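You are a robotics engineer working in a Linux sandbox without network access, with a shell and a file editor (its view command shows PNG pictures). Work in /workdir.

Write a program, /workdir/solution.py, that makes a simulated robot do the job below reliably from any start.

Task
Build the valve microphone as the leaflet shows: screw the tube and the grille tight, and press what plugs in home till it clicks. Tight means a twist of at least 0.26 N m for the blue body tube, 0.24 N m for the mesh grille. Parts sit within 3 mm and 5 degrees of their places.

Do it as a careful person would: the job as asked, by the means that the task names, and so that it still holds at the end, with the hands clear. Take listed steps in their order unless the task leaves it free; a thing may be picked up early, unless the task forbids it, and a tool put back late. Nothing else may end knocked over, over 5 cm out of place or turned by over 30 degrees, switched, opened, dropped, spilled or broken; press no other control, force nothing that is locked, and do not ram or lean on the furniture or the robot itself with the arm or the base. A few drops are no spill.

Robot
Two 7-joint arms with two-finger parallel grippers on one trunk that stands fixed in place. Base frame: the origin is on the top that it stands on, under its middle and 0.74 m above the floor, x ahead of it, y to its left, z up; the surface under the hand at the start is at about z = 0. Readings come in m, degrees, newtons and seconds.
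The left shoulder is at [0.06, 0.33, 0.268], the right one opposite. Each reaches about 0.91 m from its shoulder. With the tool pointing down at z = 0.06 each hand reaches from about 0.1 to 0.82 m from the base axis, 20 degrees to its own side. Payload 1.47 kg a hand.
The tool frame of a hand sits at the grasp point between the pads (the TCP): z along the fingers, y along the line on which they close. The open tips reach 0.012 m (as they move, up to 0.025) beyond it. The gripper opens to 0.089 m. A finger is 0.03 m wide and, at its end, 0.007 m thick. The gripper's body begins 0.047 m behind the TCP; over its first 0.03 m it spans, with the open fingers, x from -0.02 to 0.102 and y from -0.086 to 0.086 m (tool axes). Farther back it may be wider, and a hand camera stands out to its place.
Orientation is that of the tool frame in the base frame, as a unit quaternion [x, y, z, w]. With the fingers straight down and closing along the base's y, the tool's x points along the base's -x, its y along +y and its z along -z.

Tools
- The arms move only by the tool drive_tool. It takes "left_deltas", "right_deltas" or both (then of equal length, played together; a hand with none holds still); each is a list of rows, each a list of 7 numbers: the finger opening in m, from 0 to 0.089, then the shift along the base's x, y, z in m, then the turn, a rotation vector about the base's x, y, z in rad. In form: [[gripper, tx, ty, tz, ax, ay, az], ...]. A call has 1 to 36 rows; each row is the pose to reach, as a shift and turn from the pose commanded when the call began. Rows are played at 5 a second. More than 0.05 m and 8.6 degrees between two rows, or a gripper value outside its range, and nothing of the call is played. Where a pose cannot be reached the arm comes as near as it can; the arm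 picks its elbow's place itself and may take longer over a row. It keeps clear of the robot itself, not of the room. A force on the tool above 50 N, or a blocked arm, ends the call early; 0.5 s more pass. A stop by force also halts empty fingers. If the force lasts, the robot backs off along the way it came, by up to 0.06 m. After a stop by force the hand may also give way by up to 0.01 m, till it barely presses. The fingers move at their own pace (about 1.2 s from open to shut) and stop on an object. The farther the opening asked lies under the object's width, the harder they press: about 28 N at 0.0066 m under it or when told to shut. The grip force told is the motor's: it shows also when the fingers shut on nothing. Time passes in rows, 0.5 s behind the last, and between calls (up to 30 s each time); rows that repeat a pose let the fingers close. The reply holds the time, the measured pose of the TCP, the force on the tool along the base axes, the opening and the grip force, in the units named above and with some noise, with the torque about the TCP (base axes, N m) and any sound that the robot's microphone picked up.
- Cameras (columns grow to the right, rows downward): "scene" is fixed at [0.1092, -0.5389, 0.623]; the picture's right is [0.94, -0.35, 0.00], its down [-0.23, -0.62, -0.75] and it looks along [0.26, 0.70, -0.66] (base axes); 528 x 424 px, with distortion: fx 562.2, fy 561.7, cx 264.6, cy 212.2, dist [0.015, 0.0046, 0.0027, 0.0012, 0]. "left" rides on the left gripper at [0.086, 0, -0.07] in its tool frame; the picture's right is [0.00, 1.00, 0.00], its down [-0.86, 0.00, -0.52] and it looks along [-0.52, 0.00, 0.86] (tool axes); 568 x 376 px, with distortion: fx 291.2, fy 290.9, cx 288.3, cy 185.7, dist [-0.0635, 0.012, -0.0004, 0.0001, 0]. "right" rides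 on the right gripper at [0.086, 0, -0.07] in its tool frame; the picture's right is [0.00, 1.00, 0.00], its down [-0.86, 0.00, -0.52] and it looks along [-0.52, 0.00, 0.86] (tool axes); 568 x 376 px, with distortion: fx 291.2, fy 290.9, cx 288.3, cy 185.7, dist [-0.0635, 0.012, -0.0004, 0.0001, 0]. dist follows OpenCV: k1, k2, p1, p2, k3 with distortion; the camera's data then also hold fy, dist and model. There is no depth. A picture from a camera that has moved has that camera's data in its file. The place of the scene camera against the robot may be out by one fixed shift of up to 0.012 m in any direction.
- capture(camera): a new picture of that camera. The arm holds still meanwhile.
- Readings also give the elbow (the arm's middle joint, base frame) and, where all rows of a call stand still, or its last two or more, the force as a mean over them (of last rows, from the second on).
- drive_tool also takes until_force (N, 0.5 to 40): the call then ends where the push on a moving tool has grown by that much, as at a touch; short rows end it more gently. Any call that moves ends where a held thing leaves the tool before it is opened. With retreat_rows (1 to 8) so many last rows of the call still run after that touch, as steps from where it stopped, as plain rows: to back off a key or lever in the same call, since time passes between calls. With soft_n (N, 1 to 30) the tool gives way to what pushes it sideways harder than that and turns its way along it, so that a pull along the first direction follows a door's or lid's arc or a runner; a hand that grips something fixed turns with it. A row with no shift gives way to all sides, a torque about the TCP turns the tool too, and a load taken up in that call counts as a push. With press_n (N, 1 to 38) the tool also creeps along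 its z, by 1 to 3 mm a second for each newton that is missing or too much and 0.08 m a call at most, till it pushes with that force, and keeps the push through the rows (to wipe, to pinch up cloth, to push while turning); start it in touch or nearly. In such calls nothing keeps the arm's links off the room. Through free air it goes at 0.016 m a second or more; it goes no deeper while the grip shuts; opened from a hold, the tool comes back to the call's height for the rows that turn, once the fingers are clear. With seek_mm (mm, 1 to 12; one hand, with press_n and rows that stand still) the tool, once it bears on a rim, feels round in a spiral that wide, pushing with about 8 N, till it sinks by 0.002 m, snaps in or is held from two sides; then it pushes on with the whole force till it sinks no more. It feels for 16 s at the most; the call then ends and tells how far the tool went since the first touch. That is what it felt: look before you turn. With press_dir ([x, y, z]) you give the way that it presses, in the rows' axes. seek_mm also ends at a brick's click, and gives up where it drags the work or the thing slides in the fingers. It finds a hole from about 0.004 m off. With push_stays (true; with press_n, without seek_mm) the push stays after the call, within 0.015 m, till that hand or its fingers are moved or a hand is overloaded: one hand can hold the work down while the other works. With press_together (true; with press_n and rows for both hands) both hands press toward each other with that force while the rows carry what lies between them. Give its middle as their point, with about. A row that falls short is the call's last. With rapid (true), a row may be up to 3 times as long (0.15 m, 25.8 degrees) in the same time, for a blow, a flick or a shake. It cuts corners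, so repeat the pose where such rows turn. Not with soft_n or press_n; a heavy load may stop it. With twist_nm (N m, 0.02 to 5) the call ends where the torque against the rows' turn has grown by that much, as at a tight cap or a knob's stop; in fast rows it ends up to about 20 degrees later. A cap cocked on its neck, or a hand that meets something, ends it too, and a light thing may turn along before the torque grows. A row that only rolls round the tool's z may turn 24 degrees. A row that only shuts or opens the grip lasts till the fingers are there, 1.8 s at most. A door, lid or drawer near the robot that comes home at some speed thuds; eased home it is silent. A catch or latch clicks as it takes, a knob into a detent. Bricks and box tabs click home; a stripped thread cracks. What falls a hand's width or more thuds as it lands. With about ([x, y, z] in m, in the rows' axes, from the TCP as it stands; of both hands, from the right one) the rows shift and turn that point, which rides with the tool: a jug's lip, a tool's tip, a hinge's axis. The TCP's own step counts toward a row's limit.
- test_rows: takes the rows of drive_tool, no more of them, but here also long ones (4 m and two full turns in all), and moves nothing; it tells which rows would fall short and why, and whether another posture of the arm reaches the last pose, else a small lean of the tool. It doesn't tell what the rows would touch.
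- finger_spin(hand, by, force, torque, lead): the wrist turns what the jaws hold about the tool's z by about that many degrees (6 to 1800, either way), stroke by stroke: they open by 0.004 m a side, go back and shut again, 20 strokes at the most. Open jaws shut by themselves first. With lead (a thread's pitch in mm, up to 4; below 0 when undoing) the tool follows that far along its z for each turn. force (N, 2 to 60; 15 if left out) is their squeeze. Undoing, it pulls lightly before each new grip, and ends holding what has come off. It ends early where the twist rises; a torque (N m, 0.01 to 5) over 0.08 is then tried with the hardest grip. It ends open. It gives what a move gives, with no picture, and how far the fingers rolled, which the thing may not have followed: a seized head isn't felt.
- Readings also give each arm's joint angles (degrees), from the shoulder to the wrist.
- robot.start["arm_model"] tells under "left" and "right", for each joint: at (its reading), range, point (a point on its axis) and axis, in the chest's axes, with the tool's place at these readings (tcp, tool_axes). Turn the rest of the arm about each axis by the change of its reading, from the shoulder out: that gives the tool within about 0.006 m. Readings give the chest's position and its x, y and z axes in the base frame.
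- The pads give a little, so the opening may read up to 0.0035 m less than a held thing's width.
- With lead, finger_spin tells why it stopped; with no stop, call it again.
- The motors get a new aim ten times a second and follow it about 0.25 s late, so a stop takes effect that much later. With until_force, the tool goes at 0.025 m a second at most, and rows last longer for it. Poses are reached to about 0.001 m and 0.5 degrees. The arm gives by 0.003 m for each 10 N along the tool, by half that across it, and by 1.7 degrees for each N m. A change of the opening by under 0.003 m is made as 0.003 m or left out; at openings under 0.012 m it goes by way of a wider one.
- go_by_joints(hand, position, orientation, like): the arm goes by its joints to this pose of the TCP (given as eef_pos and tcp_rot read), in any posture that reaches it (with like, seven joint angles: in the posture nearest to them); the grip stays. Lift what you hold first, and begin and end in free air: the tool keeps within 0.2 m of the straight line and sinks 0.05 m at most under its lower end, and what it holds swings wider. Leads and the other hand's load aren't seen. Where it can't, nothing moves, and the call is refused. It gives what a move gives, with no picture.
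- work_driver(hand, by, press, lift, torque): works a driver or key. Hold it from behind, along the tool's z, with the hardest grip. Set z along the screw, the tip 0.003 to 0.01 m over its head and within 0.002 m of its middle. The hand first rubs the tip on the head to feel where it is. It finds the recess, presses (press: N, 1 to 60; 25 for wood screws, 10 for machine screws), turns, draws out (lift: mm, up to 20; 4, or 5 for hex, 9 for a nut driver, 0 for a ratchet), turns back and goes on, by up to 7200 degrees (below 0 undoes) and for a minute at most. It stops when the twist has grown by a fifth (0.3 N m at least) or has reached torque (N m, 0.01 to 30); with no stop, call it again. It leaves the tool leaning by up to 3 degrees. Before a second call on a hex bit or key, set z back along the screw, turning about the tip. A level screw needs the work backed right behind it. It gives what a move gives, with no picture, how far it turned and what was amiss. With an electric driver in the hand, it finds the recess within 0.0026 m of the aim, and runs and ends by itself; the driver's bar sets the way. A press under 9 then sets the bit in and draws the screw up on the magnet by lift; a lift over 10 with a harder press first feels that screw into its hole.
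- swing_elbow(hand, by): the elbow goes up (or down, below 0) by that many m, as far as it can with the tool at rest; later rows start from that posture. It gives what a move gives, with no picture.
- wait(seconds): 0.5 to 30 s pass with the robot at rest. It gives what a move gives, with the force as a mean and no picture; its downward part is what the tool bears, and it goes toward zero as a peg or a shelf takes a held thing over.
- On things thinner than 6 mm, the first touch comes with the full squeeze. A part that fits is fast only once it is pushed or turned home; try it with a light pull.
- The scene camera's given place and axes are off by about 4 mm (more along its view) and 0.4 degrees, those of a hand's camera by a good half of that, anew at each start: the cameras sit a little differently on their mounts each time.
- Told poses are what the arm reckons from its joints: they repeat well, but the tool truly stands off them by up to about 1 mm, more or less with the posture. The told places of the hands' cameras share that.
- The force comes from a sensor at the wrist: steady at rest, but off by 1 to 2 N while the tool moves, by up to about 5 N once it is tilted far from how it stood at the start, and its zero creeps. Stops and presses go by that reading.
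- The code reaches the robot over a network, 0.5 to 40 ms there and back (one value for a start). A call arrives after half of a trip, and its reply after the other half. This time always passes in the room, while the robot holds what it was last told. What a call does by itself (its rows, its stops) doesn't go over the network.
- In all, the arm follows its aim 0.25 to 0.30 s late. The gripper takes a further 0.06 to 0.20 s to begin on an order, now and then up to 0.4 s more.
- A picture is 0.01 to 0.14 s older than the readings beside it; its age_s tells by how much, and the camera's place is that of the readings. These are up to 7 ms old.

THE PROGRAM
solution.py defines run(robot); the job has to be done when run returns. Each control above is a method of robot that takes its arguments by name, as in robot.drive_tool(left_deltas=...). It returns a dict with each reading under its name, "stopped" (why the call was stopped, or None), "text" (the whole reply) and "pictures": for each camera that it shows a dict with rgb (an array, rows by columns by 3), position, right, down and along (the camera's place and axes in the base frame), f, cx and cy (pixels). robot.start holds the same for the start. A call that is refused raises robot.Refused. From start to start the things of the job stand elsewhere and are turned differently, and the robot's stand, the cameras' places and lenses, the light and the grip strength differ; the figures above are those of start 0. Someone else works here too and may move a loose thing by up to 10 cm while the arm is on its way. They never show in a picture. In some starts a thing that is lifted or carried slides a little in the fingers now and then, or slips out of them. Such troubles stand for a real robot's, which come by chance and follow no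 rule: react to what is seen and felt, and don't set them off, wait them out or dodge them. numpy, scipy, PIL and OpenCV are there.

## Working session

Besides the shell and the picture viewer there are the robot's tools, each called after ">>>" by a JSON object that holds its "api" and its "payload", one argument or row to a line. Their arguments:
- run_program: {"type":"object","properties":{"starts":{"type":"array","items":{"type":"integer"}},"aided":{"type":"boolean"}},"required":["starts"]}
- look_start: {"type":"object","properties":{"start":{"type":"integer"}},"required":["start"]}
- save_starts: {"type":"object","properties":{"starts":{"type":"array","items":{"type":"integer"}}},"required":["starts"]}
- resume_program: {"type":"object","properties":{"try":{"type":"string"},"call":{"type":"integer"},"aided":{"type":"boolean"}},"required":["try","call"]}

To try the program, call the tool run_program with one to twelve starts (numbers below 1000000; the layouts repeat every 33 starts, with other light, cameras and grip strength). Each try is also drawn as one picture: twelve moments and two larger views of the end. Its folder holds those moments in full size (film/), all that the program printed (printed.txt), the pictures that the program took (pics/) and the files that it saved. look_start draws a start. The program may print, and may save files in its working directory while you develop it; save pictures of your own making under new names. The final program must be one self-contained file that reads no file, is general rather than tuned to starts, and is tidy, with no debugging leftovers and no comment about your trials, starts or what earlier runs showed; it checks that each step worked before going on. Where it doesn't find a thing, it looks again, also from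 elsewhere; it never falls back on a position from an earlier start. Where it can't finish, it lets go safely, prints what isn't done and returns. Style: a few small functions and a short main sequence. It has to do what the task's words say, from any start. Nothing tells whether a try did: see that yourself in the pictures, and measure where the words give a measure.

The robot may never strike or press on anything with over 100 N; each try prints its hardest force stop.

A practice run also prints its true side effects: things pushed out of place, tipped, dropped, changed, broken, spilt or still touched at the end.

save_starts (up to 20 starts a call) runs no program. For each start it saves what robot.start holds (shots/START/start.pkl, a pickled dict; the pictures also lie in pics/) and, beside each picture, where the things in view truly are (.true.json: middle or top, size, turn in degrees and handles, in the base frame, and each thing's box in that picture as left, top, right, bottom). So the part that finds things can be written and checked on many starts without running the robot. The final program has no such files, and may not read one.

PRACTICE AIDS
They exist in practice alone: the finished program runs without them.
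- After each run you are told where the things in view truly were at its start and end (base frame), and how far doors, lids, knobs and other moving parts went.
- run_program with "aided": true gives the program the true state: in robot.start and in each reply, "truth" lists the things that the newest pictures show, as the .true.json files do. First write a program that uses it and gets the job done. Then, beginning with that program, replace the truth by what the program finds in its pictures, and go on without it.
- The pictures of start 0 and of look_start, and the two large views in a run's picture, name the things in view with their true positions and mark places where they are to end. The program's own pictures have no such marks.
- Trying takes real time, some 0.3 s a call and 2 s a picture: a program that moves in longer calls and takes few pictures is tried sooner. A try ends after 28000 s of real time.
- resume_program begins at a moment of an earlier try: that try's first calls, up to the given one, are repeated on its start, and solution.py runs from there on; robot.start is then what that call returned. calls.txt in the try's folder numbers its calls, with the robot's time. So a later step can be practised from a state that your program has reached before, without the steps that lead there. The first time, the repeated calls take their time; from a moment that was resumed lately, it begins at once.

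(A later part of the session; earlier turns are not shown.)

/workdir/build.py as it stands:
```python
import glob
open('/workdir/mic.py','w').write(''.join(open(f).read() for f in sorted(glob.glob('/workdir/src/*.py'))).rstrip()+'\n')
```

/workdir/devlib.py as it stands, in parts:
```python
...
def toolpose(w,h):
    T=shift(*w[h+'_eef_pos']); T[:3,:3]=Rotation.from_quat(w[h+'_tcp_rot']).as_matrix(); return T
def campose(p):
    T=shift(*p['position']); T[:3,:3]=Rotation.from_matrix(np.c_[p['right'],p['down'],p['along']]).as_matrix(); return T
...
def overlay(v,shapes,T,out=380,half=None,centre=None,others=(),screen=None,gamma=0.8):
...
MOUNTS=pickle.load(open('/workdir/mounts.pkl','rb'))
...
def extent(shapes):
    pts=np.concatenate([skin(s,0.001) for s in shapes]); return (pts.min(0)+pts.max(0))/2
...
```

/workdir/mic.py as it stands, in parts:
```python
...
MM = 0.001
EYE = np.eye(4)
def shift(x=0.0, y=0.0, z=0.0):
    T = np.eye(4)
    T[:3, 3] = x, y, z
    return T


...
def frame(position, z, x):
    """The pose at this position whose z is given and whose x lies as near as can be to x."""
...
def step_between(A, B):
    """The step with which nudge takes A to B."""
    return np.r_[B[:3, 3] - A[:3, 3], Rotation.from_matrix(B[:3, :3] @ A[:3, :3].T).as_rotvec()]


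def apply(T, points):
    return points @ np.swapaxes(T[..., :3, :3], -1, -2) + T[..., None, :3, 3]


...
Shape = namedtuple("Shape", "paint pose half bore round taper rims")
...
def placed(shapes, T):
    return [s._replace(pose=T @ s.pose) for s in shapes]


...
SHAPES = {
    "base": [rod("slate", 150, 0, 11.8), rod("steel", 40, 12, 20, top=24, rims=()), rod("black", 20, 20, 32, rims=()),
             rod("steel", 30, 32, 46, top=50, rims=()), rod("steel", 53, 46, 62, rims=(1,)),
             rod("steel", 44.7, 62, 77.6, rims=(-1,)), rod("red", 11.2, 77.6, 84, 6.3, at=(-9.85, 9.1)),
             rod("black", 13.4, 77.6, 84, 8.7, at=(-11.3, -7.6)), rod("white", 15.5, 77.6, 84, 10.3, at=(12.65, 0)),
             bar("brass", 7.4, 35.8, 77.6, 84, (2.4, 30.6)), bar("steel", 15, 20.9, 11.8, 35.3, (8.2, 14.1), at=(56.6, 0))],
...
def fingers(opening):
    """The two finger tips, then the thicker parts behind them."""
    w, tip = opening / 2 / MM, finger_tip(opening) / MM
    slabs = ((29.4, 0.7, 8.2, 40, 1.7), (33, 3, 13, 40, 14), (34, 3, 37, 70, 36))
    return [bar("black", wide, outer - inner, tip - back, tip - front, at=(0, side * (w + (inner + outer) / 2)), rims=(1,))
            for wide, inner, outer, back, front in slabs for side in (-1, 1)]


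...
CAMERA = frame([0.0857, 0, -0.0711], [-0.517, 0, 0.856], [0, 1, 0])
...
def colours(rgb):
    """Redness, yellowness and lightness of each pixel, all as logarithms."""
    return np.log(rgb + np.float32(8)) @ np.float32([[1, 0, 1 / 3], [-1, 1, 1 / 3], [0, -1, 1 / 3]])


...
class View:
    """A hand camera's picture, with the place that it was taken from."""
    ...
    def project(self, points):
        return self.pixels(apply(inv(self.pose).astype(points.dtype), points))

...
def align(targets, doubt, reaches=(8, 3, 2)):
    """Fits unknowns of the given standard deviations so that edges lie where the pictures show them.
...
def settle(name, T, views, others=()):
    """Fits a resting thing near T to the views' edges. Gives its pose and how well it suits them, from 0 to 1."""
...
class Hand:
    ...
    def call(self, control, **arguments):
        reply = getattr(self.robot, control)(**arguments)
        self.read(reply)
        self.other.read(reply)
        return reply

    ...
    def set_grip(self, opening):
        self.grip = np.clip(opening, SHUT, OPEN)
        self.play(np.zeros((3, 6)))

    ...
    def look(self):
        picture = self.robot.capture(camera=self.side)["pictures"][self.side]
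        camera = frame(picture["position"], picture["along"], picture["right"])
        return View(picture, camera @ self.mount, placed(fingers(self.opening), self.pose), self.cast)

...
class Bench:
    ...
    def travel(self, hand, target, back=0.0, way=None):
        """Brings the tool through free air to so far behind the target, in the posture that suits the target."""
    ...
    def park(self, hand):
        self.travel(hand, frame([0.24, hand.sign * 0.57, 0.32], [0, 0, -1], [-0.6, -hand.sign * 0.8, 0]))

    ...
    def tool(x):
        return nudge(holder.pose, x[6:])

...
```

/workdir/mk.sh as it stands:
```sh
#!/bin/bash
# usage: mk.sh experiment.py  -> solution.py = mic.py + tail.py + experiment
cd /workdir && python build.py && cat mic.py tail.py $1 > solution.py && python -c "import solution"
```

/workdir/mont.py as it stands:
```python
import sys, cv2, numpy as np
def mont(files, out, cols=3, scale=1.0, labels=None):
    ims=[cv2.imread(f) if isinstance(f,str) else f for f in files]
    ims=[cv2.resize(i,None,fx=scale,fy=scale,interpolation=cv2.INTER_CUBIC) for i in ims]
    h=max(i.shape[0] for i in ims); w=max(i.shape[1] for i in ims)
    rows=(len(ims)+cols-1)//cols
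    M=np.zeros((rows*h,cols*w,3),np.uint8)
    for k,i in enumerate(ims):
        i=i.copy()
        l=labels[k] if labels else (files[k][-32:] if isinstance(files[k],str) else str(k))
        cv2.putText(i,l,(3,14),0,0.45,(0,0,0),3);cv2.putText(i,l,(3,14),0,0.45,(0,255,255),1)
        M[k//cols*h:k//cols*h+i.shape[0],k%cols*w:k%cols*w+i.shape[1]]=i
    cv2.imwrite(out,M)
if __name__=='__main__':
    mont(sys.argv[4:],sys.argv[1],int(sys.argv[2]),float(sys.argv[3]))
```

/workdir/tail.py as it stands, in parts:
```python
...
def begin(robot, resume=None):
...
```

```bash
cd /workdir && cut -c1-330 runs/009_start0/log.txt; head -5 runs/009_start0/calls.txt
```

```text
  #1 t=1.6 go_by_joints hand=left position=[0.24 0.57 0.32] like=[-92.47 -41.17  27.35 132.42  17.66  85.63 160.54] -> p=[240.1 570.1 319.5] F=[0.2 0.  0.1] M=[0.01 0.03 0.  ] w=88.7 g=0.0 q=[-91. -41.  26. 133.  17.  85. 161.] 
  #2 t=2.3 go_by_joints hand=left position=[0.24 0.57 0.32] like=[-92.39 -41.15  27.3  132.43  17.62  85.62 160.58] -> p=[240.2 570.1 319.7] F=[ 0.3 -0.1  0.3] M=[0.02 0.04 0.  ] w=88.7 g=0.1 q=[-91. -41.  26. 133.  17.  85. 161.] 
  #3 t=3.6 go_by_joints hand=right position=[ 0.35 -0.1   0.25] like=[  28.79    1.49    0.05  110.84   14.51   95.39 -153.36] -> p=[ 346.7 -100.2  255.4] F=[-0.4  0.1 -0.1] M=[-0.06  0.    0.  ] w=88.7 g=0.1 q=[  32.    1.   -4.  111.   15.   95. -154.] 
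  #4 t=4.4 go_by_joints hand=right position=[ 0.35 -0.1   0.25] like=[  28.79    1.49    0.05  110.84   14.51   95.39 -153.36] -> p=[ 346.9 -100.   255.2] F=[-0.1  0.4 -0.6] M=[-0.09  0.05  0.03] w=88.7 g=0.0 q=[  32.    2.   -4.  111.   15.   96. -154.] 
  #5 capture right
  #6 t=5.8 go_by_joints hand=right position=[ 0.36 -0.2   0.27] like=[  49.97   -8.06  -29.86  116.24    4.25   97.18 -158.04] -> p=[ 357.2 -200.4  272.9] F=[ 0.6  0.3 -0.9] M=[-0.08  0.12  0.01] w=88.7 g=0.1 q=[  47.   -8.  -27.  116.    4.   97. -158.] 
  #7 t=7.1 go_by_joints hand=right position=[ 0.35 -0.29  0.25] like=[  67.55  -17.72  -56.01  121.77   -6.1    98.77 -162.49] -> p=[ 346.9 -290.   254.4] F=[-0.1  0.6 -0.4] M=[-0.13  0.03  0.04] w=88.7 g=0.0 q=[  66.  -17.  -55.  122.   -6.   98. -163.] 
  #8 t=8.3 go_by_joints hand=right position=[ 0.35 -0.29  0.25] like=[  43.18  -11.42  -35.04  121.89   -1.15   98.25 -169.37] -> p=[ 346.7 -290.2  254.4] F=[-0.4  0.3 -0.7] M=[-0.08  0.02  0.02] w=88.7 g=0.0 q=[  41.  -11.  -33.  122.   -1.   98. -170.] 
  #9 capture right
  #10 t=9.6 go_by_joints hand=right position=[ 0.35 -0.29  0.25] like=[  66.69  -17.5   -55.23  121.92   -6.05   98.57 -162.8 ] -> p=[ 347.1 -290.5  254.7] F=[-0.3  0.4 -0.5] M=[-0.08  0.02  0.03] w=88.7 g=0.0 q=[  66.  -17.  -55.  122.   -6.   99. -163.] 
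  #11 t=13.5 go_by_joints hand=right position=[ 0.36 -0.39  0.27] like=[ 21.71 -10.95 -25.96 119.62  -7.93  97.67  -0.76] -> p=[ 361.4 -385.6  268.2] F=[-0.2  0.2 -0.7] M=[-0.06  0.03  0.  ] w=88.7 g=0.0 q=[ 23. -11. -27. 120.  -8.  98.  -1.] 
  #12 t=17.4 go_by_joints hand=right position=[ 0.35 -0.48  0.25] like=[-22.47  -4.7    2.67 117.45  -9.97  96.74 161.58] -> p=[ 346.7 -480.   255.1] F=[ 0.   0.1 -0.5] M=[-0.05  0.06  0.  ] w=88.7 g=0.2 q=[-21.  -5.   1. 117. -10.  97. 162.] 
  #13 capture right
  #14 t=19.1 go_by_joints hand=right position=[ 0.29 -0.52  0.3 ] like=[-56.78 -22.95  14.32 124.93   3.83  91.22 161.07] -> p=[ 293.2 -524.8  300.7] F=[-0.1 -0.3 -0.2] M=[ 0.05  0.01 -0.01] w=88.7 g=0.0 q=[-56. -23.  14. 125.   4.  91. 161.] 
  #15 t=20.5 go_by_joints hand=right position=[ 0.24 -0.57  0.32] like=[-92.46 -41.21  27.34 132.46  17.66  85.64 160.54] -> p=[ 239.9 -569.9  319.4] F=[ 0.1  0.2 -0.3] M=[-0.03  0.02  0.  ] w=88.7 g=0.0 q=[-91. -41.  26. 133.  17.  85. 161.] 
  #16 t=21.2 go_by_joints hand=right position=[ 0.24 -0.57  0.32] like=[-92.38 -41.18  27.29 132.46  17.63  85.63 160.58] -> p=[ 240.1 -569.9  319.7] F=[ 0.   0.  -0.3] M=[0.   0.01 0.  ] w=88.7 g=0.1 q=[-91. -41.  26. 133.  17.  85. 161.] 
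  #17 t=24.1 go_by_joints hand=left position=[0.36 0.45 0.32] like=[-50.94 -26.65  17.55 125.35  16.1   88.6   56.34] -> p=[358.5 448.  317.5] F=[-0.1  0.1  0.1] M=[-0.02 -0.02  0.  ] w=88.7 g=0.0 q=[-50. -26.  17. 125.  16.  88.  57.] 
  #18 t=26.9 go_by_joints hand=left position=[0.4  0.28 0.3 ] like=[-11.08 -12.59   8.8  118.1   15.3   91.99 -48.52] -> p=[401.7 278.2 295.5] F=[0.3 0.3 0. ] M=[-0.05  0.02  0.01] w=88.7 g=0.1 q=[-11. -13.   9. 118.  15.  92. -48.] 
  #19 t=29.7 go_by_joints hand=left position=[0.35 0.1  0.25] like=[  28.78    1.46    0.05  110.85   14.49   95.39 -153.38] -> p=[346.5  99.6 254.9] F=[ 0.4  1.  -0.3] M=[-0.13  0.06  0.08] w=88.7 g=0.0 q=[  19.    1.   10.  111.   14.   95. -153.] 
  #20 t=30.6 go_by_joints hand=left position=[0.35 0.1  0.25] like=[  28.78    1.46    0.05  110.85   14.49   95.39 -153.38] -> p=[346.6 100.  255. ] F=[ 0.3  0.9 -0.4] M=[-0.12  0.06  0.07] w=88.7 g=0.1 q=[  19.    1.   10.  111.   14.   95. -153.] 
  #21 capture left
  #22 t=32.1 go_by_joints hand=left position=[0.36 0.2  0.27] like=[  43.12   -8.25  -22.95  116.39    4.12   96.94 -157.83] -> p=[357.7 200.9 275.1] F=[ 0.4  0.7 -0.2] M=[-0.09  0.05  0.05] w=88.7 g=0.1 q=[  41.   -8.  -21.  116.    4.   97. -158.] 
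  #23 t=33.5 go_by_joints hand=left position=[0.35 0.29 0.25] like=[  67.64  -17.79  -56.1   121.77   -6.16   98.78 -162.46] -> p=[346.6 290.4 254.2] F=[ 0.4  0.9 -0.1] M=[-0.12  0.04  0.08] w=88.7 g=0.0 q=[  67.  -17.  -56.  122.   -6.   99. -163.] 
  #24 t=34.7 go_by_joints hand=left position=[0.35 0.29 0.25] like=[  43.27  -11.44  -35.13  121.89   -1.18   98.25 -169.37] -> p=[346.6 290.2 254.5] F=[ 0.3  0.6 -0.2] M=[-0.08  0.05  0.05] w=88.7 g=0.0 q=[  42.  -11.  -34.  122.   -1.   98. -170.] 
  #25 capture left
  #26 t=36.0 go_by_joints hand=left position=[0.35 0.29 0.25] like=[  67.36  -17.7   -55.89  121.84   -6.13   98.7  -162.68] -> p=[346.8 290.3 254.4] F=[ 0.2  0.6 -0.2] M=[-0.08  0.02  0.05] w=88.7 g=0.1 q=[  66.  -17.  -55.  122.   -6.   99. -163.] 
  #27 t=40.0 go_by_joints hand=left position=[0.36 0.39 0.27] like=[ 22.03 -10.94 -26.33 119.61  -7.89  97.72  -0.72] -> p=[361.4 385.7 267.9] F=[ 0.4  0.6 -0.5] M=[-0.08  0.07  0.04] w=88.7 g=0.1 q=[ 22. -11. -27. 120.  -8.  98.  -1.] 
  #28 t=43.9 go_by_joints hand=left position=[0.35 0.48 0.25] like=[-22.43  -4.69   2.63 117.43  -9.98  96.73 161.57] -> p=[346.5 480.  254.8] F=[ 0.1  0.6 -0.3] M=[-0.08  0.01  0.05] w=88.7 g=0.0 q=[-21.  -5.   1. 117. -10.  97. 162.] 
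  #29 capture left
found base 0.71
found beige board 0.52
found purple board 0.43
found tube 0.41
found pop screen 0.81
found post 0.48
found grille 0.67
found circuit board 0.78
found rubber ring 0.84
found brass ring 0.74
found capsule 1.06
found capacitor 0.80
found transformer 0.76
found valve 0.35
== CHECKPOINT 29 stock cpu=25
pick transformer right 0.75 0.00
  #30 t=69.5 go_by_joints hand=left position=[0.35 0.48 0.25] like=[-22.09  -4.58   2.39 117.36 -10.12  96.86 161.69] -> p=[346.6 479.9 254.8] F=[ 0.3  0.6 -0.2] M=[-0.08  0.04  0.05] w=88.7 g=0.1 q=[-21.  -5.   1. 117. -10.  97. 162.] 
  #31 t=71.0 go_by_joints hand=left position=[0.29 0.52 0.3 ] like=[-56.68 -22.89  14.27 124.91   3.73  91.22 161.12] -> p=[293.6 524.8 300.1] F=[0.3 0.1 0.1] M=[-0.01  0.03 -0.01] w=88.7 g=0.1 q=[-57. -23.  14. 125.   4.  91. 161.] 
  #32 t=72.4 go_by_joints hand=left position=[0.24 0.57 0.32] like=[-92.47 -41.17  27.35 132.42  17.66  85.63 160.54] -> p=[240.1 570.1 319.9] F=[ 0.  -0.3  0.2] M=[0.04 0.   0.  ] w=88.7 g=0.2 q=[-91. -41.  26. 132.  17.  85. 161.] 
  #33 t=73.1 go_by_joints hand=left position=[0.24 0.57 0.32] like=[-92.39 -41.15  27.3  132.43  17.62  85.62 160.58] -> p=[240.2 570.1 320.1] F=[ 0.1 -0.1  0. ] M=[0.01 0.01 0.  ] w=88.7 g=0.0 q=[-91. -41.  26. 132.  17.  85. 161.] 
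  #34 t=74.0 go_by_joints hand=right position=[ 0.24 -0.57  0.32] like=[-92.27 -41.25  27.22 132.58  17.69  85.5  160.55] -> p=[ 240.1 -569.9  319.7] F=[ 0.1  0.  -0.2] M=[0.   0.02 0.  ] w=88.7 g=0.0 q=[-91. -41.  26. 133.  17.  85. 161.] 
  #35 t=75.9 go_by_joints hand=right position=[ 0.44 -0.49  0.37] like=[-50.14 -15.18  19.69 109.71  13.02  83.38  97.98] -> p=[ 442.1 -487.4  365.7] F=[ 0.1 -0.3  0. ] M=[0.05 0.01 0.02] w=88.7 g=0.1 q=[-49. -15.  18. 110.  13.  83.  98.] 
  #36 t=77.9 go_by_joints hand=right position=[ 0.59 -0.26  0.34] like=[-9.48 10.34 13.18 86.83  9.03 81.45 34.55] -> p=[ 592.8 -263.8  343. ] F=[ 0.1 -0.7  0. ] M=[0.09 0.02 0.03] w=88.7 g=0.1 q=[-10.  10.  14.  87.   9.  82.  35.] 
  #37 t=80.1 go_by_joints hand=right position=[0.56 0.07 0.25] like=[ 31.17  35.86   6.67  63.94   5.05  79.53 -28.87] -> p=[564.1  71.4 251.4] F=[ 0.  -0.6  0. ] M=[0.09 0.   0.01] w=88.7 g=0.1 q=[ 32.  36.   6.  64.   5.  79. -29.] 
  #38 t=82.0 go_by_joints hand=right position=[0.28 0.35 0.12] like=[ 71.83  61.39   0.16  41.05   1.07  77.61 -92.3 ] -> p=[276.2 345.5 117. ] F=[ 0.  -0.5 -0.4] M=[0.08 0.   0.  ] w=88.7 g=0.0 q=[ 72.  62.   1.  41.   0.  78. -92.] 
  #39 t=84.0 drive_tool right_deltas=3x[25.9  0.   0.   0.   0.   0.   0. ] -> p=[276.  345.5 116.8] F=[ 0.11 -0.27 -0.25] M=[0.03 0.02 0.  ] w=25.8 g=0.1 right joints allow a turn about the tool's z of: [190.0, -90.0]
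  #40 capture right
seen transformer 0.71 c=[287.6 342.1  17.3] tilt=94.1 c=[287.4 342.3  18.2] tilt=91.2 TRUE [288. 342.  16.] tilt=90 yaw=74.0
  #41 t=85.0 go_by_joints hand=right position=[0.28 0.34 0.12] like=[ 70.58  61.93   0.56  39.67   3.69  78.79 -95.66] -> p=[277.8 344.8 119.9] F=[ 0.3 -0.2 -0.3] M=[0.03 0.06 0.  ] w=25.8 g=0.1 q=[ 70.  61.   3.  41.   2.  78. -95.] 
  #42 t=85.9 go_by_joints hand=right position=[0.28 0.34 0.07] like=[ 70.61  63.3    0.57  45.83   3.8   71.28 -96.15] -> p=[277.7 344.5  67.7] F=[ 0.3 -0.2 -0.2] M=[0.02 0.05 0.01] w=25.8 g=0.1 q=[ 70.  63.   3.  47.   1.  71. -95.] 
  #43 t=87.1 drive_tool right_deltas=3x[25.9   0.01  0.1  -0.63 -0.15  0.22  0.04] -> p=[277.6 344.7  66.3] F=[ 0.14 -0.3  -0.26] M=[0.03 0.04 0.  ] w=25.8 g=0.0 right joints allow a turn about the tool's z of: [240.0, -90.0]
  #44 t=88.2 drive_tool right_deltas=3x[25.9   0.11 -0.1   0.77 -0.21 -0.24  0.05] -> p=[277.5 345.2  67.2] F=[ 0.08 -0.24 -0.04] M=[0.01 0.01 0.  ] w=25.8 g=0.1 right joints allow a turn about the tool's z of: [220.0, -90.0]
  #45 t=89.4 drive_tool right_deltas=3x[25.9  0.   0.   0.   0.   0.   0. ] -> p=[277.4 345.2  67.2] F=[ 0.04 -0.15 -0.14] M=[0.01 0.   0.  ] w=25.8 g=0.0 right joints allow a turn about the tool's z of: [220.0, -90.0]
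  #46 capture right
seen transformer 0.69 c=[286.5 342.4  19.1] tilt=94.6 c=[287.6 342.1  17.3] tilt=94.1 TRUE [288. 342.  16.] tilt=90 yaw=74.0
  #47 t=90.7 drive_tool right_deltas=3x[25.9  -1.14 -0.2  -8.18  0.66  0.63  0.24] -> p=[276.7 344.4  59.4] F=[-0.05  0.   -0.26] M=[-0.04  0.01  0.  ] w=25.8 g=0.2 right joints allow a turn about the tool's z of: [230.0, -90.0]
  #48 t=91.9 drive_tool right_deltas=3x[25.9  -0.44  0.6  -0.38 -0.04 -0.21 -0.31] -> p=[275.9 344.7  58.6] F=[ 0.3  -0.07 -0.2 ] M=[0.01 0.03 0.  ] w=25.8 g=0.0 right joints allow a turn about the tool's z of: [200.0, -90.0]
  #49 t=94.6 drive_tool right_deltas=11x[ 25.9   -1.21   0.7  -19.52  -0.02  -0.21   0.16] until_force=5 -> p=[275.3 345.6  39.2] F=[0.  0.  0.1] M=[0.   0.01 0.  ] w=25.8 g=0.0 right joints allow a turn about the tool's z of: [190.0, -90.0]
  #50 t=96.4 drive_tool right_deltas=3x[6.9 0.  0.  0.  0.  0.  0. ] -> p=[275.3 345.6  39.1] F=[ 0.1  -0.08 -0.1 ] M=[0.02 0.   0.  ] w=13.9 g=20.0 right joints allow a turn about the tool's z of: [190.0, -90.0]
  #51 t=98.3 drive_tool right_deltas=7x[ 6.9   3.62 -0.84 49.86  0.    0.    0.  ] -> p=[278.8 345.1  89.1] F=[ 0.1 -0.2 -0.6] M=[0.03 0.03 0.  ] w=13.9 g=19.4 right joints allow a turn about the tool's z of: [280.0, -90.0]
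  #52 capture right
in hand transformer 0.53 c=[289.6 342.   69.6] tilt=95.1 c=[290.  341.9  69. ] tilt=94.6 TRUE [292. 341.  66.] tilt=90 yaw=73.0
== CHECKPOINT 52 picked cpu=27
hand over transformer -0.70 1.33 [0.29 0.05 0.08]
  #53 t=99.8 go_by_joints hand=right position=[0.28 0.35 0.12] like=[ 69.23  62.84   4.09  38.09   0.61  79.57 -95.2 ] -> p=[279.1 345.2 118.8] F=[-0.2 -0.2 -0.4] M=[ 0.02 -0.03  0.01] w=13.9 g=19.7 q=[ 69.  63.   4.  38.   0.  80. -95.] 
  #54 t=101.4 go_by_joints hand=right position=[0.47 0.28 0.1 ] like=[  56.23   47.3     2.88   76.74  -20.68   37.18 -106.8 ] -> p=[467.8 279.1  95.3] F=[ 0.3 -0.5  0.5] M=[0.08 0.09 0.06] w=13.9 g=20.1 q=[  55.   47.    4.   77.  -22.   38. -106.] 
  #55 t=103.0 go_by_joints hand=right position=[0.47 0.17 0.08] like=[  43.36   31.69    1.45  115.39  -41.77   -5.15 -118.51] -> p=[467.4 167.8  84.3] F=[-0.2 -0.9  0.8] M=[0.09 0.06 0.11] w=13.9 g=20.0 q=[  43.   32.    2.  116.  -42.   -5. -119.] 
  #56 t=104.6 go_by_joints hand=right position=[0.29 0.05 0.12] like=[  30.5    16.09    0.03  154.03  -62.85  -47.47 -130.21] -> p=[291.1  46.5 120.3] F=[ 0.3 -1.3  0.6] M=[0.06 0.06 0.14] w=13.9 g=19.2 q=[  32.   16.   -2.  154.  -63.  -48. -129.] 
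  #57 t=105.5 go_by_joints hand=right position=[0.29 0.05 0.08] like=[  32.64   26.12   -0.45  153.71  -54.19  -52.6  -140.98] -> p=[291.1  46.6  76.2] F=[ 0.  -1.6  0.8] M=[0.06 0.04 0.11] w=13.9 g=19.7 q=[  34.   26.   -2.  154.  -54.  -53. -141.] 
  #58 t=107.7 drive_tool left_deltas=3x[25.9  0.   0.   0.   0.   0.   0. ] -> p=[240.2 570.1 320. ] F=[ 0.11 -0.24  0.23] M=[ 0.01  0.   -0.01] w=25.5 g=0.1 left joints allow a turn about the tool's z of: [360.0, -70.0]
  #59 capture right
  #60 t=109.4 go_by_joints hand=left position=[0.37 0.46 0.28] like=[-55.69 -21.25  16.91 127.72  23.18  85.94 130.63] -> p=[368.3 461.  283.5] F=[0.3 0.  0.4] M=[ 0.02  0.03 -0.03] w=25.5 g=0.0 q=[-54. -21.  16. 128.  23.  86. 131.] 
  #61 t=111.6 go_by_joints hand=left position=[0.42 0.29 0.22] like=[-20.48  -1.91   7.52 122.94  29.36  86.58 100.07] -> p=[422.1 293.4 225.3] F=[ 0.6  0.2 -0.1] M=[-0.03  0.05 -0.05] w=25.5 g=0.1 q=[-24.  -2.  10. 123.  29.  87. 100.] 
  #62 t=113.0 go_by_joints hand=left position=[0.37 0.11 0.14] like=[ 14.73  17.44  -1.87 118.15  35.54  87.22  69.5 ] -> p=[373.  115.3 139.1] F=[ 0.6  0.9 -0.2] M=[-0.09  0.04  0.04] w=25.5 g=0.1 q=[ 14.  17.  -2. 118.  35.  87.  69.] 
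  #63 t=115.0 drive_tool left_deltas=3x[25.9   0.06 -0.81 -0.16  0.02  0.13  0.07] -> p=[372.7 114.3 138.7] F=[ 0.61  0.88 -0.38] M=[-0.11  0.07  0.04] w=25.5 g=0.1 left joints allow a turn about the tool's z of: [250.0, -110.0]
  #64 t=116.1 drive_tool left_deltas=3x[25.9   0.36  0.19  0.24  0.02  0.13  0.07] -> p=[373.8 114.1 138.6] F=[ 0.48  0.84 -0.3 ] M=[-0.12  0.05  0.06] w=25.5 g=0.0 left joints allow a turn about the tool's z of: [250.0, -110.0]
  #65 capture left
  #66 t=117.1 go_by_joints hand=left position=[0.37 0.11 0.17] like=[ 14.08  14.76  -1.51 116.49  35.11  91.22  72.06] -> p=[373.4 114.  170.4] F=[ 0.3  0.8 -0.6] M=[-0.12  0.07  0.05] w=25.5 g=0.1 q=[ 14.  15.  -2. 117.  35.  91.  72.] 
  #67 t=118.0 go_by_joints hand=left position=[0.34 0.09 0.17] like=[ 17.05   9.3   -0.14 123.99  37.74  87.17  73.46] -> p=[336.6  90.5 170.3] F=[ 0.8  0.8 -0.3] M=[-0.09  0.07  0.02] w=25.5 g=0.1 q=[ 16.   9.   0. 124.  38.  87.  74.] 
  #68 t=118.9 go_by_joints hand=left position=[0.34 0.09 0.11] like=[ 17.48  16.82   0.23 125.73  38.89  79.53  68.16] -> p=[336.   90.9 104.8] F=[ 0.5  0.8 -0.4] M=[-0.1   0.04  0.03] w=25.5 g=0.1 q=[ 17.  17.   1. 126.  39.  79.  68.] 
  #69 t=120.0 drive_tool left_deltas=3x[25.9   0.58 -0.19  0.54  0.13 -0.14 -0.06] -> p=[337.2  90.4 106. ] F=[ 0.53  0.73 -0.42] M=[-0.09  0.07  0.01] w=25.5 g=0.0 left joints allow a turn about the tool's z of: [250.0, -110.0]
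  #70 t=121.2 drive_tool left_deltas=3x[25.9  -0.62  0.31 -0.66  0.05  0.14 -0.13] -> p=[336.2  90.8 104.9] F=[ 0.57  0.84 -0.34] M=[-0.08  0.05  0.02] w=25.5 g=0.0 left joints allow a turn about the tool's z of: [250.0, -110.0]
  #71 capture left
sight load 0.44 [-1.75  0.21  1.78] [-0.01 -4.8   0.24] [-0.96  1.69  0.04]
  #72 t=122.5 drive_tool left_deltas=3x[25.9  -6.18 -3.48 -3.52  3.66 -1.72 -2.72] -> p=[330.5  86.8 101.8] F=[ 0.5   0.9  -0.41] M=[-0.1   0.05  0.05] w=25.5 g=0.0 left joints allow a turn about the tool's z of: [250.0, -100.0]
  #73 t=123.6 drive_tool left_deltas=3x[25.9  -0.48  0.52 -0.42 -0.16  0.06  0.21] -> p=[329.8  87.3 101.8] F=[ 0.43  0.76 -0.38] M=[-0.07  0.05  0.02] w=25.5 g=0.0 left joints allow a turn about the tool's z of: [250.0, -100.0]
  #74 t=126.0 drive_tool left_deltas=9x[ 25.9   -9.67  -5.5  -10.26  -0.16   0.06   0.21] until_force=5 -> p=[320.2  82.6  90.5] F=[ 0.6  0.6 -0.2] M=[-0.07  0.06  0.01] w=25.5 g=0.0 left joints allow a turn about the tool's z of: [250.0, -110.0]
  #75 t=127.7 drive_tool left_deltas=3x[6.9 0.  0.  0.  0.  0.  0. ] -> p=[320.4  82.4  90.6] F=[ 1.09  0.48 -0.27] M=[-0.06  0.09  0.01] w=13.6 g=27.5 left joints allow a turn about the tool's z of: [250.0, -110.0]
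  #76 t=129.3 drive_tool right_deltas=3x[25.9  0.   0.   0.   0.   0.   0. ] -> p=[291.1  47.   76.4] F=[ 0.   -1.38  1.37] M=[0.02 0.06 0.12] w=25.8 g=0.1 right joints allow a turn about the tool's z of: [360.0, -40.0]
  #77 t=131.0 drive_tool right_deltas=6x[ 25.9   -2.94 -47.4   36.67   0.     0.     0.  ] -> p=[288.3  -1.  112.2] F=[ 0.1 -1.1  1.3] M=[-0.01  0.05  0.1 ] w=25.8 g=0.1 right joints allow a turn about the tool's z of: [310.0, -40.0]
  #78 capture left
in hand transformer 0.38 c=[300.3  70.2  72.7] tilt=49.7 c=[301.1  70.9  72.8] tilt=49.0 TRUE [302.  71.  73.] tilt=49 yaw=-106.0
== CHECKPOINT 78 handed cpu=28
1 1.6 s go_by_joints
2 2.3 s go_by_joints
3 3.6 s go_by_joints
4 4.4 s go_by_joints
5 4.4 s capture
```

```bash
cd /workdir && export OMP_NUM_THREADS=1 OPENBLAS_NUM_THREADS=1 && cat >> devlib.py <<'EOF'

def rview(run,n):
    d=pickle.load(open(glob.glob(f'/workdir/runs/{run}*/view{n:04d}.pkl')[0],'rb'))
    pic=dict(rgb=d['rgb'],f=d['focal'][0],fy=d['focal'][1],cx=d['centre'][0],cy=d['centre'][1],dist=d['dist'])
    v=View(pic,d['pose'],placed(fingers(d['opening']),d['tool']),(1,1,1))
    v.rgb=d['rgb'].astype(np.float32)+0.5; v.colours=colours(v.rgb); v.raw=d['rgb']; v.d=d; v.truth=d['truth']; v.tool=d['tool']
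    v.other=[Shape(*s) for s in d['other']]
    return v
def crop(v,centre,half,out=380,gamma=0.8):
    u=v.project(np.array([centre]))[0]; k=out/(2*half)
    M=np.array([[-k,0,out/2+k*u[0]],[0,-k,out/2+k*u[1]]])
    im=cv2.warpAffine(v.raw[...,::-1].copy(),M,(out,out),flags=cv2.INTER_CUBIC); return (255*(im/255.)**gamma).astype(np.uint8)
EOF
cat > t21.py <<'EOF'
from devlib import *
V=[rview('009',n) for n in (40,46)]
T=V[1].d['places']['transformer']
T2,m=settle('transformer',T,V); print(m, apply(T2,extent(SHAPES['transformer'])[None])*1000, T2[:3,2])
print(V[0].d['mount'][:3,3]*1000, MOUNTS[0,'right']*1000, rview('009',78).d['mount'][:3,3]*1000, MOUNTS[0,'left']*1000)
ims=[overlay(v,SHAPES['transformer'],T2,half=45) for v in V]
for n in (52,78):
    v=rview('009',n); ims.append(overlay(v,SHAPES['transformer'],v.tool@v.d['held'],half=45))
for n in (46,59,65,71):
    v=rview('009',n); ims.append(crop(v,v.tool[:3,3]+v.tool[:3,2]*0.04,100))
mont(ims,'v/a.png',4,1)
EOF
python t21.py
```

```text
0.6574076027351845 [[286.55 342.41  19.03]] [ 0.97 -0.24 -0.08]
[-1.53  1.38  1.99] [-0.63  0.4   1.76 -2.55 -2.39 -2.75] [-0.54  0.33  1.72] [-0.02  0.49  1.04 -4.82 -1.41 -2.15]
```

View /workdir/v/a.png

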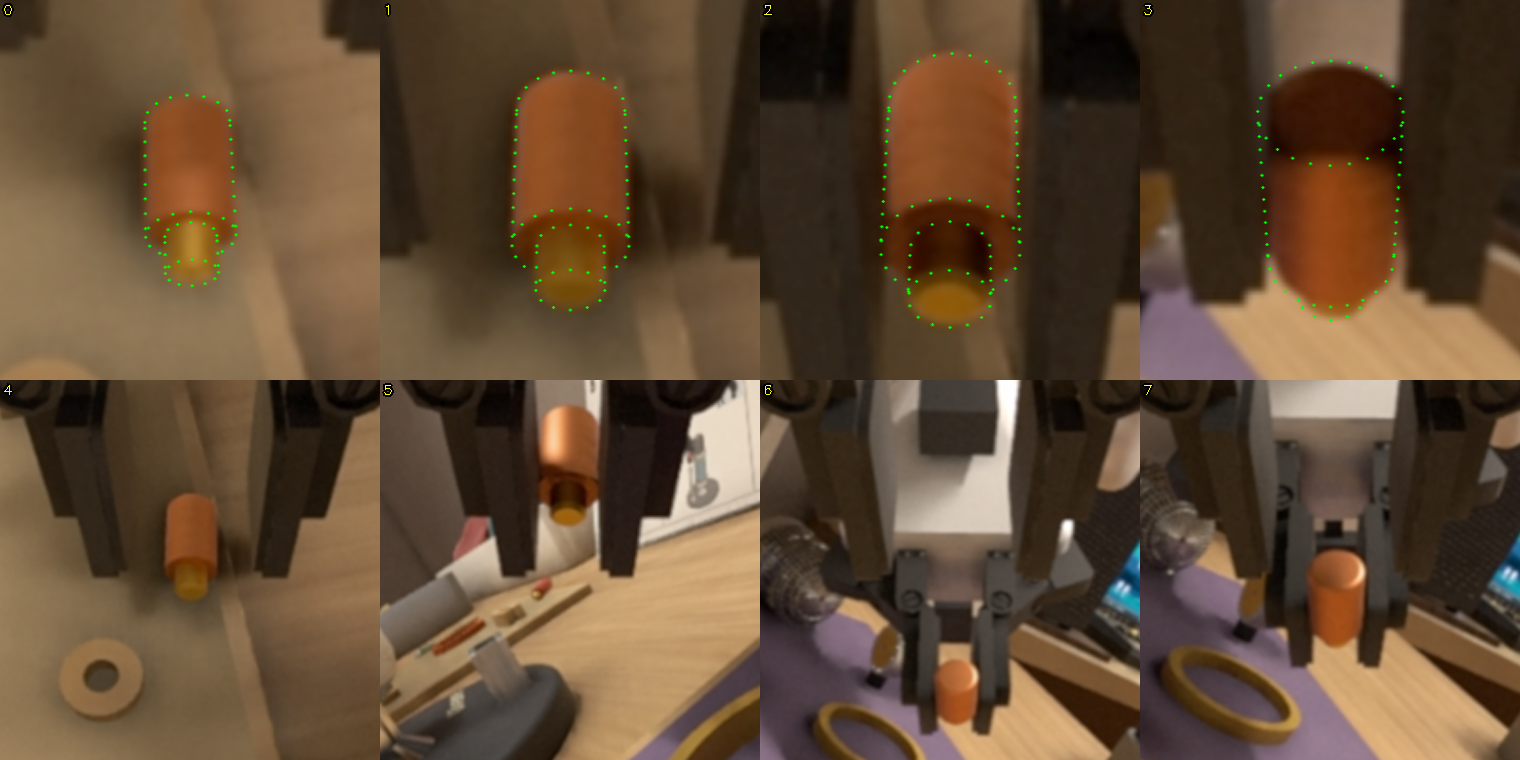

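```bash
cd /workdir && export OMP_NUM_THREADS=1 OPENBLAS_NUM_THREADS=1 && cat > t22.py <<'EOF'
from devlib import *
import os
ims=[]
for f in sorted(glob.glob('runs/009_start0/view*.pkl')):
    n=int(f[-8:-4]); v=rview('009',n); v.pose=v.pose@inv(v.d['mount'])
    tips=[(v, v.fingers[:2], lambda x, v=v: inv(v.pose @ shift(*x)), v.fingers[2:])]
    o,fd=align(tips,[0.002,0.002,0.003],(14,6,3,2))
    print(n,v.d['side'],'%.1f'%(v.d['opening']*1000),o*1000,'%.2f'%fd, (inv(v.tool)@v.pose)[:3,3]*1000)
    if n in (9,40,46,71):
        v.pose=v.pose@shift(*o)
        for k in (0,1): ims.append(overlay(v,v.fingers[k:k+1],EYE,half=40,screen=v.fingers[2:],centre=apply(v.fingers[k].pose,np.array([[-0.002,0,0.017]]))[0]))
mont(ims,'v/a.png',4,1)
EOF
python t22.py
```

```text
5 right 88.7 [-1.56  1.45  1.77] 0.59 [ 86.28   0.33 -70.61]
9 right 88.7 [-1.93  1.29  1.88] 0.48 [ 86.16   0.65 -71.11]
13 right 88.7 [-1.48  1.29  2.22] 0.61 [ 86.4    0.28 -70.62]
21 left 88.7 [-0.43  0.27  1.8 ] 0.65 [ 85.2    0.36 -71.65]
25 left 88.7 [-0.66  0.37  1.76] 0.67 [ 85.34   0.47 -71.38]
29 left 88.7 [-0.49  0.32  1.79] 0.65 [ 85.41   0.48 -71.29]
40 right 25.8 [-1.45  0.63 -2.26] 0.55 [ 85.8    0.04 -70.81]
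46 right 25.8 [-1.31  0.72 -2.21] 0.44 [ 85.75  -0.05 -70.98]
52 right 13.9 [-0.89 -1.03 -5.6 ] 0.40 [ 85.65   0.03 -70.93]
59 right 13.9 [ -2.05  -0.44 -11.27] 0.54 [ 85.4    0.58 -70.37]
65 left 25.5 [ 0.14 -0.3  -1.23] 0.60 [ 85.21  -0.24 -71.49]
71 left 25.5 [ 0.08  0.15 -2.54] 0.58 [ 85.39   0.06 -71.74]
78 left 13.6 [-0.   -0.45 -9.36] 0.41 [ 85.57  -0.14 -71.58]
```

View /workdir/v/a.png

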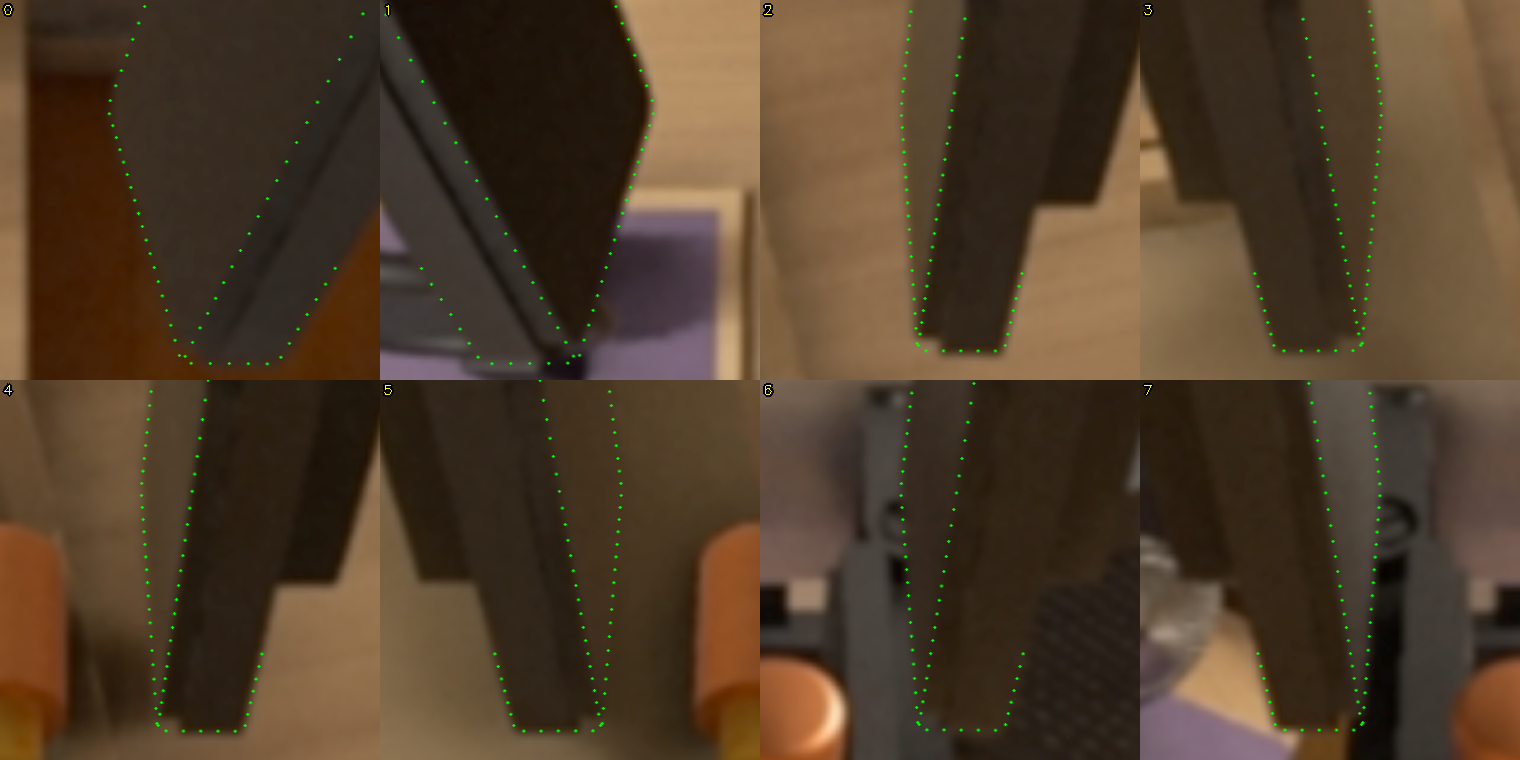

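```bash
cd /workdir && export OMP_NUM_THREADS=1 OPENBLAS_NUM_THREADS=1 && cat > e2.py <<'EOF'


def run(robot):
    bench = begin(robot)
    for hand in bench.hands:
        bench.park(hand.other)
        bench.travel(hand, frame([0.24, hand.sign * 0.42, 0.2], [0, 0, -1], [-0.6, -hand.sign * 0.8, 0]))
        for w in (89, 70, 50, 30, 14, 50, 89):
            hand.set_grip(w * MM)
            hand.call('wait', seconds=1)
            hand.look()
EOF
./mk.sh e2.py; python - <<'EOF'
import pickle,numpy as np
from devlib import *
for h in ('left','right'):
    R=[]
    for s in range(40):
        st=pickle.load(open(f'shots/{s}/start.pkl','rb')); T=inv(toolpose(st,h))@campose(st['pictures'][h]); R.append(step_between(CAMERA,T)*1000)
    print(h,np.mean(R,0),np.std(R,0))
EOF
```

```text
left [ 0.18  0.04 -0.06 -0.16 -0.19 -0.46] [0.73 0.87 0.26 1.02 0.97 1.04]
right [-0.06 -0.07  0.09 -0.16 -0.11 -0.49] [0.28 0.26 0.17 0.99 1.05 0.99]
```

>>> {"api": "run_program", "payload": {
  "starts": [1,2,3],
  "aided": true
}}

```text
start 1: the program ran to its end; ended at 77 s after 57 calls; force stops 0; side effects: none; picture: runs/010_start1/film.png
truly, at the start (base frame, m): microphone base middle [0.364, 0.062, 0.042], turned 3.0 degrees; rubber ring middle [0.421, 0.279, 0.011], turned 2.0 degrees; brass ring middle [0.259, -0.096, 0.013], turned -95.0 degrees; copper transformer middle [0.297, 0.257, 0.016], turned 121.0 degrees; red capacitor middle [0.405, 0.218, 0.014], turned -60.0 degrees; glass valve middle [0.258, 0.415, 0.008], turned 124.0 degrees; circuit board middle [0.336, 0.173, 0.009], turned 63.0 degrees; blue body tube middle [0.437, -0.121, 0.031], turned -74.0 degrees; gold capsule middle [0.323, -0.201, 0.015], turned -178.0 degrees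; mesh grille middle [0.332, -0.382, 0.027], turned -60.0 degrees; metal post middle [0.37, -0.197, 0.072], turned -90.0 degrees; pop screen middle [0.37, -0.28, 0.062], turned -90.0 degrees; microphone leaflet middle [0.598, -0.003, 0.133], turned -91.0 degrees; purple parts board middle [0.31, -0.205, 0.017], turned -90.0 degrees; beige parts board middle [0.31, 0.285, 0.011], turned -90.0 degrees; cassette case middle [0.663, -0.304, 0.026], turned -93.0 degrees
truly, at the end (base frame, m): microphone base middle [0.364, 0.062, 0.042], turned 3.0 degrees; rubber ring middle [0.421, 0.279, 0.011], turned 2.0 degrees; brass ring middle [0.259, -0.096, 0.013], turned -95.0 degrees; copper transformer middle [0.297, 0.257, 0.016], turned 121.0 degrees; red capacitor middle [0.405, 0.218, 0.014], turned -60.0 degrees; glass valve middle [0.258, 0.415, 0.008], turned 124.0 degrees; circuit board middle [0.336, 0.173, 0.009], turned 63.0 degrees; blue body tube middle [0.437, -0.121, 0.031], turned -74.0 degrees; gold capsule middle [0.323, -0.201, 0.015], turned -178.0 degrees; mesh grille middle [0.332, -0.382, 0.027], turned -60.0 degrees; metal post middle [0.37, -0.197, 0.072], turned -90.0 degrees; pop screen middle [0.37, -0.28, 0.062], turned -90.0 degrees; purple parts board middle [0.31, -0.205, 0.017], turned -90.0 degrees; yellow sock middle [0.353, 0.69, 0.021], its own corners (two of the hem, then the upper outer ends) [[0.286, 0.666, 0.005], [0.371, 0.655, 0.026], [0.366, 0.704, 0.006], [0.381, 0.749, 0.009]], the middle of its top edge [0.325, 0.722, 0.03], 32% lying open; grey basket middle [0.225, 0.772, 0.035], turned -90.0 degrees; stage towel middle [0.11, 0.755, 0.027], its own corners [[0.086, 0.819, 0.007], [0.243, 0.778, 0.015], [0.226, 0.646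, 0.007], [0.01, 0.664, 0.06]], 35% lying open

start 2: the program ran to its end; ended at 77 s after 54 calls; force stops 0; side effects: none; picture: runs/010_start2/film.png
truly, at the start (base frame, m): microphone base middle [0.27, 0.225, 0.042], turned 172.0 degrees; rubber ring middle [0.426, 0.534, 0.009], turned 96.0 degrees; brass ring middle [0.272, 0.026, 0.013], turned 146.0 degrees; copper transformer middle [0.368, 0.523, 0.016], turned -155.0 degrees; red capacitor middle [0.424, 0.433, 0.012], turned -26.0 degrees; glass valve middle [0.27, 0.57, 0.008], turned -168.0 degrees; circuit board middle [0.291, 0.425, 0.013], turned 127.0 degrees; blue body tube middle [0.354, 0.027, 0.035], turned -104.0 degrees; gold capsule middle [0.342, -0.149, 0.015], turned 135.0 degrees; mesh grille middle [0.358, -0.227, 0.027], turned 47.0 degrees; metal post middle [0.374, -0.049, 0.072], turned -88.0 degrees; pop screen middle [0.377, -0.132, 0.062], turned -88.0 degrees; beige parts board middle [0.31, 0.435, 0.011], turned -90.0 degrees; purple parts board middle [0.314, -0.059, 0.017], turned -88.0 degrees; microphone leaflet middle [0.597, 0.231, 0.133], turned -89.0 degrees; cassette case middle [0.663, -0.154, 0.026], turned -93.0 degrees
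truly, at the end (base frame, m): microphone base middle [0.27, 0.225, 0.042], turned 172.0 degrees; rubber ring middle [0.426, 0.534, 0.009], turned 96.0 degrees; brass ring middle [0.272, 0.026, 0.013], turned 146.0 degrees; copper transformer middle [0.368, 0.523, 0.016], turned -155.0 degrees; red capacitor middle [0.424, 0.433, 0.012], turned -26.0 degrees; glass valve middle [0.27, 0.57, 0.008], turned -168.0 degrees; circuit board middle [0.291, 0.425, 0.013], turned 127.0 degrees; blue body tube middle [0.354, 0.027, 0.035], turned -104.0 degrees; gold capsule middle [0.342, -0.149, 0.015], turned 135.0 degrees; mesh grille middle [0.358, -0.227, 0.027], turned 47.0 degrees; metal post middle [0.374, -0.049, 0.072], turned -88.0 degrees; pop screen middle [0.377, -0.132, 0.062], turned -88.0 degrees; beige parts board middle [0.31, 0.435, 0.011], turned -90.0 degrees; purple parts board middle [0.314, -0.059, 0.017], turned -88.0 degrees; yellow sock middle [0.353, 0.84, 0.021], its own corners (two of the hem, then the upper outer ends) [[0.286, 0.816, 0.005], [0.371, 0.805, 0.026], [0.366, 0.854, 0.006], [0.381, 0.899, 0.009]], the middle of its top edge [0.325, 0.872, 0.03], 32% lying open

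start 3: the program ran to its end; ended at 71 s after 58 calls; force stops 0; side effects: none; picture: runs/010_start3/film.png
truly, at the start (base frame, m): microphone base middle [0.224, -0.049, 0.042], turned -34.0 degrees; rubber ring middle [0.328, 0.199, 0.013], turned -90.0 degrees; brass ring middle [0.254, -0.203, 0.013], turned -90.0 degrees; copper transformer middle [0.457, 0.247, 0.007], turned 158.0 degrees; red capacitor middle [0.234, 0.107, 0.014], turned -113.0 degrees; glass valve middle [0.261, 0.341, 0.008], turned -98.0 degrees; circuit board middle [0.424, 0.14, 0.009], turned 176.0 degrees; blue body tube middle [0.393, -0.061, 0.026], turned -130.0 degrees; gold capsule middle [0.272, -0.336, 0.015], turned 123.0 degrees; mesh grille middle [0.271, -0.496, 0.027], turned -102.0 degrees; metal post middle [0.37, -0.297, 0.072], turned -90.0 degrees; pop screen middle [0.37, -0.38, 0.062], turned -90.0 degrees; microphone leaflet middle [0.596, 0.016, 0.133], turned -88.0 degrees; beige parts board middle [0.31, 0.185, 0.011], turned -90.0 degrees; purple parts board middle [0.31, -0.305, 0.017], turned -90.0 degrees
truly, at the end (base frame, m): microphone base middle [0.224, -0.049, 0.042], turned -34.0 degrees; rubber ring middle [0.328, 0.199, 0.013], turned -90.0 degrees; brass ring middle [0.254, -0.203, 0.013], turned -90.0 degrees; copper transformer middle [0.457, 0.247, 0.007], turned 158.0 degrees; red capacitor middle [0.234, 0.107, 0.014], turned -113.0 degrees; glass valve middle [0.261, 0.341, 0.008], turned -98.0 degrees; circuit board middle [0.424, 0.14, 0.009], turned 176.0 degrees; blue body tube middle [0.393, -0.061, 0.026], turned -130.0 degrees; gold capsule middle [0.272, -0.336, 0.015], turned 123.0 degrees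; mesh grille middle [0.271, -0.496, 0.027], turned -102.0 degrees; metal post middle [0.37, -0.297, 0.072], turned -90.0 degrees; pop screen middle [0.37, -0.38, 0.062], turned -90.0 degrees; purple parts board middle [0.31, -0.305, 0.017], turned -90.0 degrees; yellow sock middle [0.353, 0.59, 0.021], its own corners (two of the hem, then the upper outer ends) [[0.286, 0.566, 0.005], [0.371, 0.555, 0.026], [0.366, 0.604, 0.006], [0.381, 0.649, 0.009]], the middle of its top edge [0.325, 0.622, 0.03], 32% lying open; grey basket middle [0.225, 0.672, 0.035], turned -90.0 degrees; stage towel middle [0.11, 0.655, 0.027], its own corners [[0.086, 0.719, 0.007], [0.243, 0.678, 0.015], [0.226, 0.546, 0.007], [0.01, 0.564, 0.06]], 35% lying open
```

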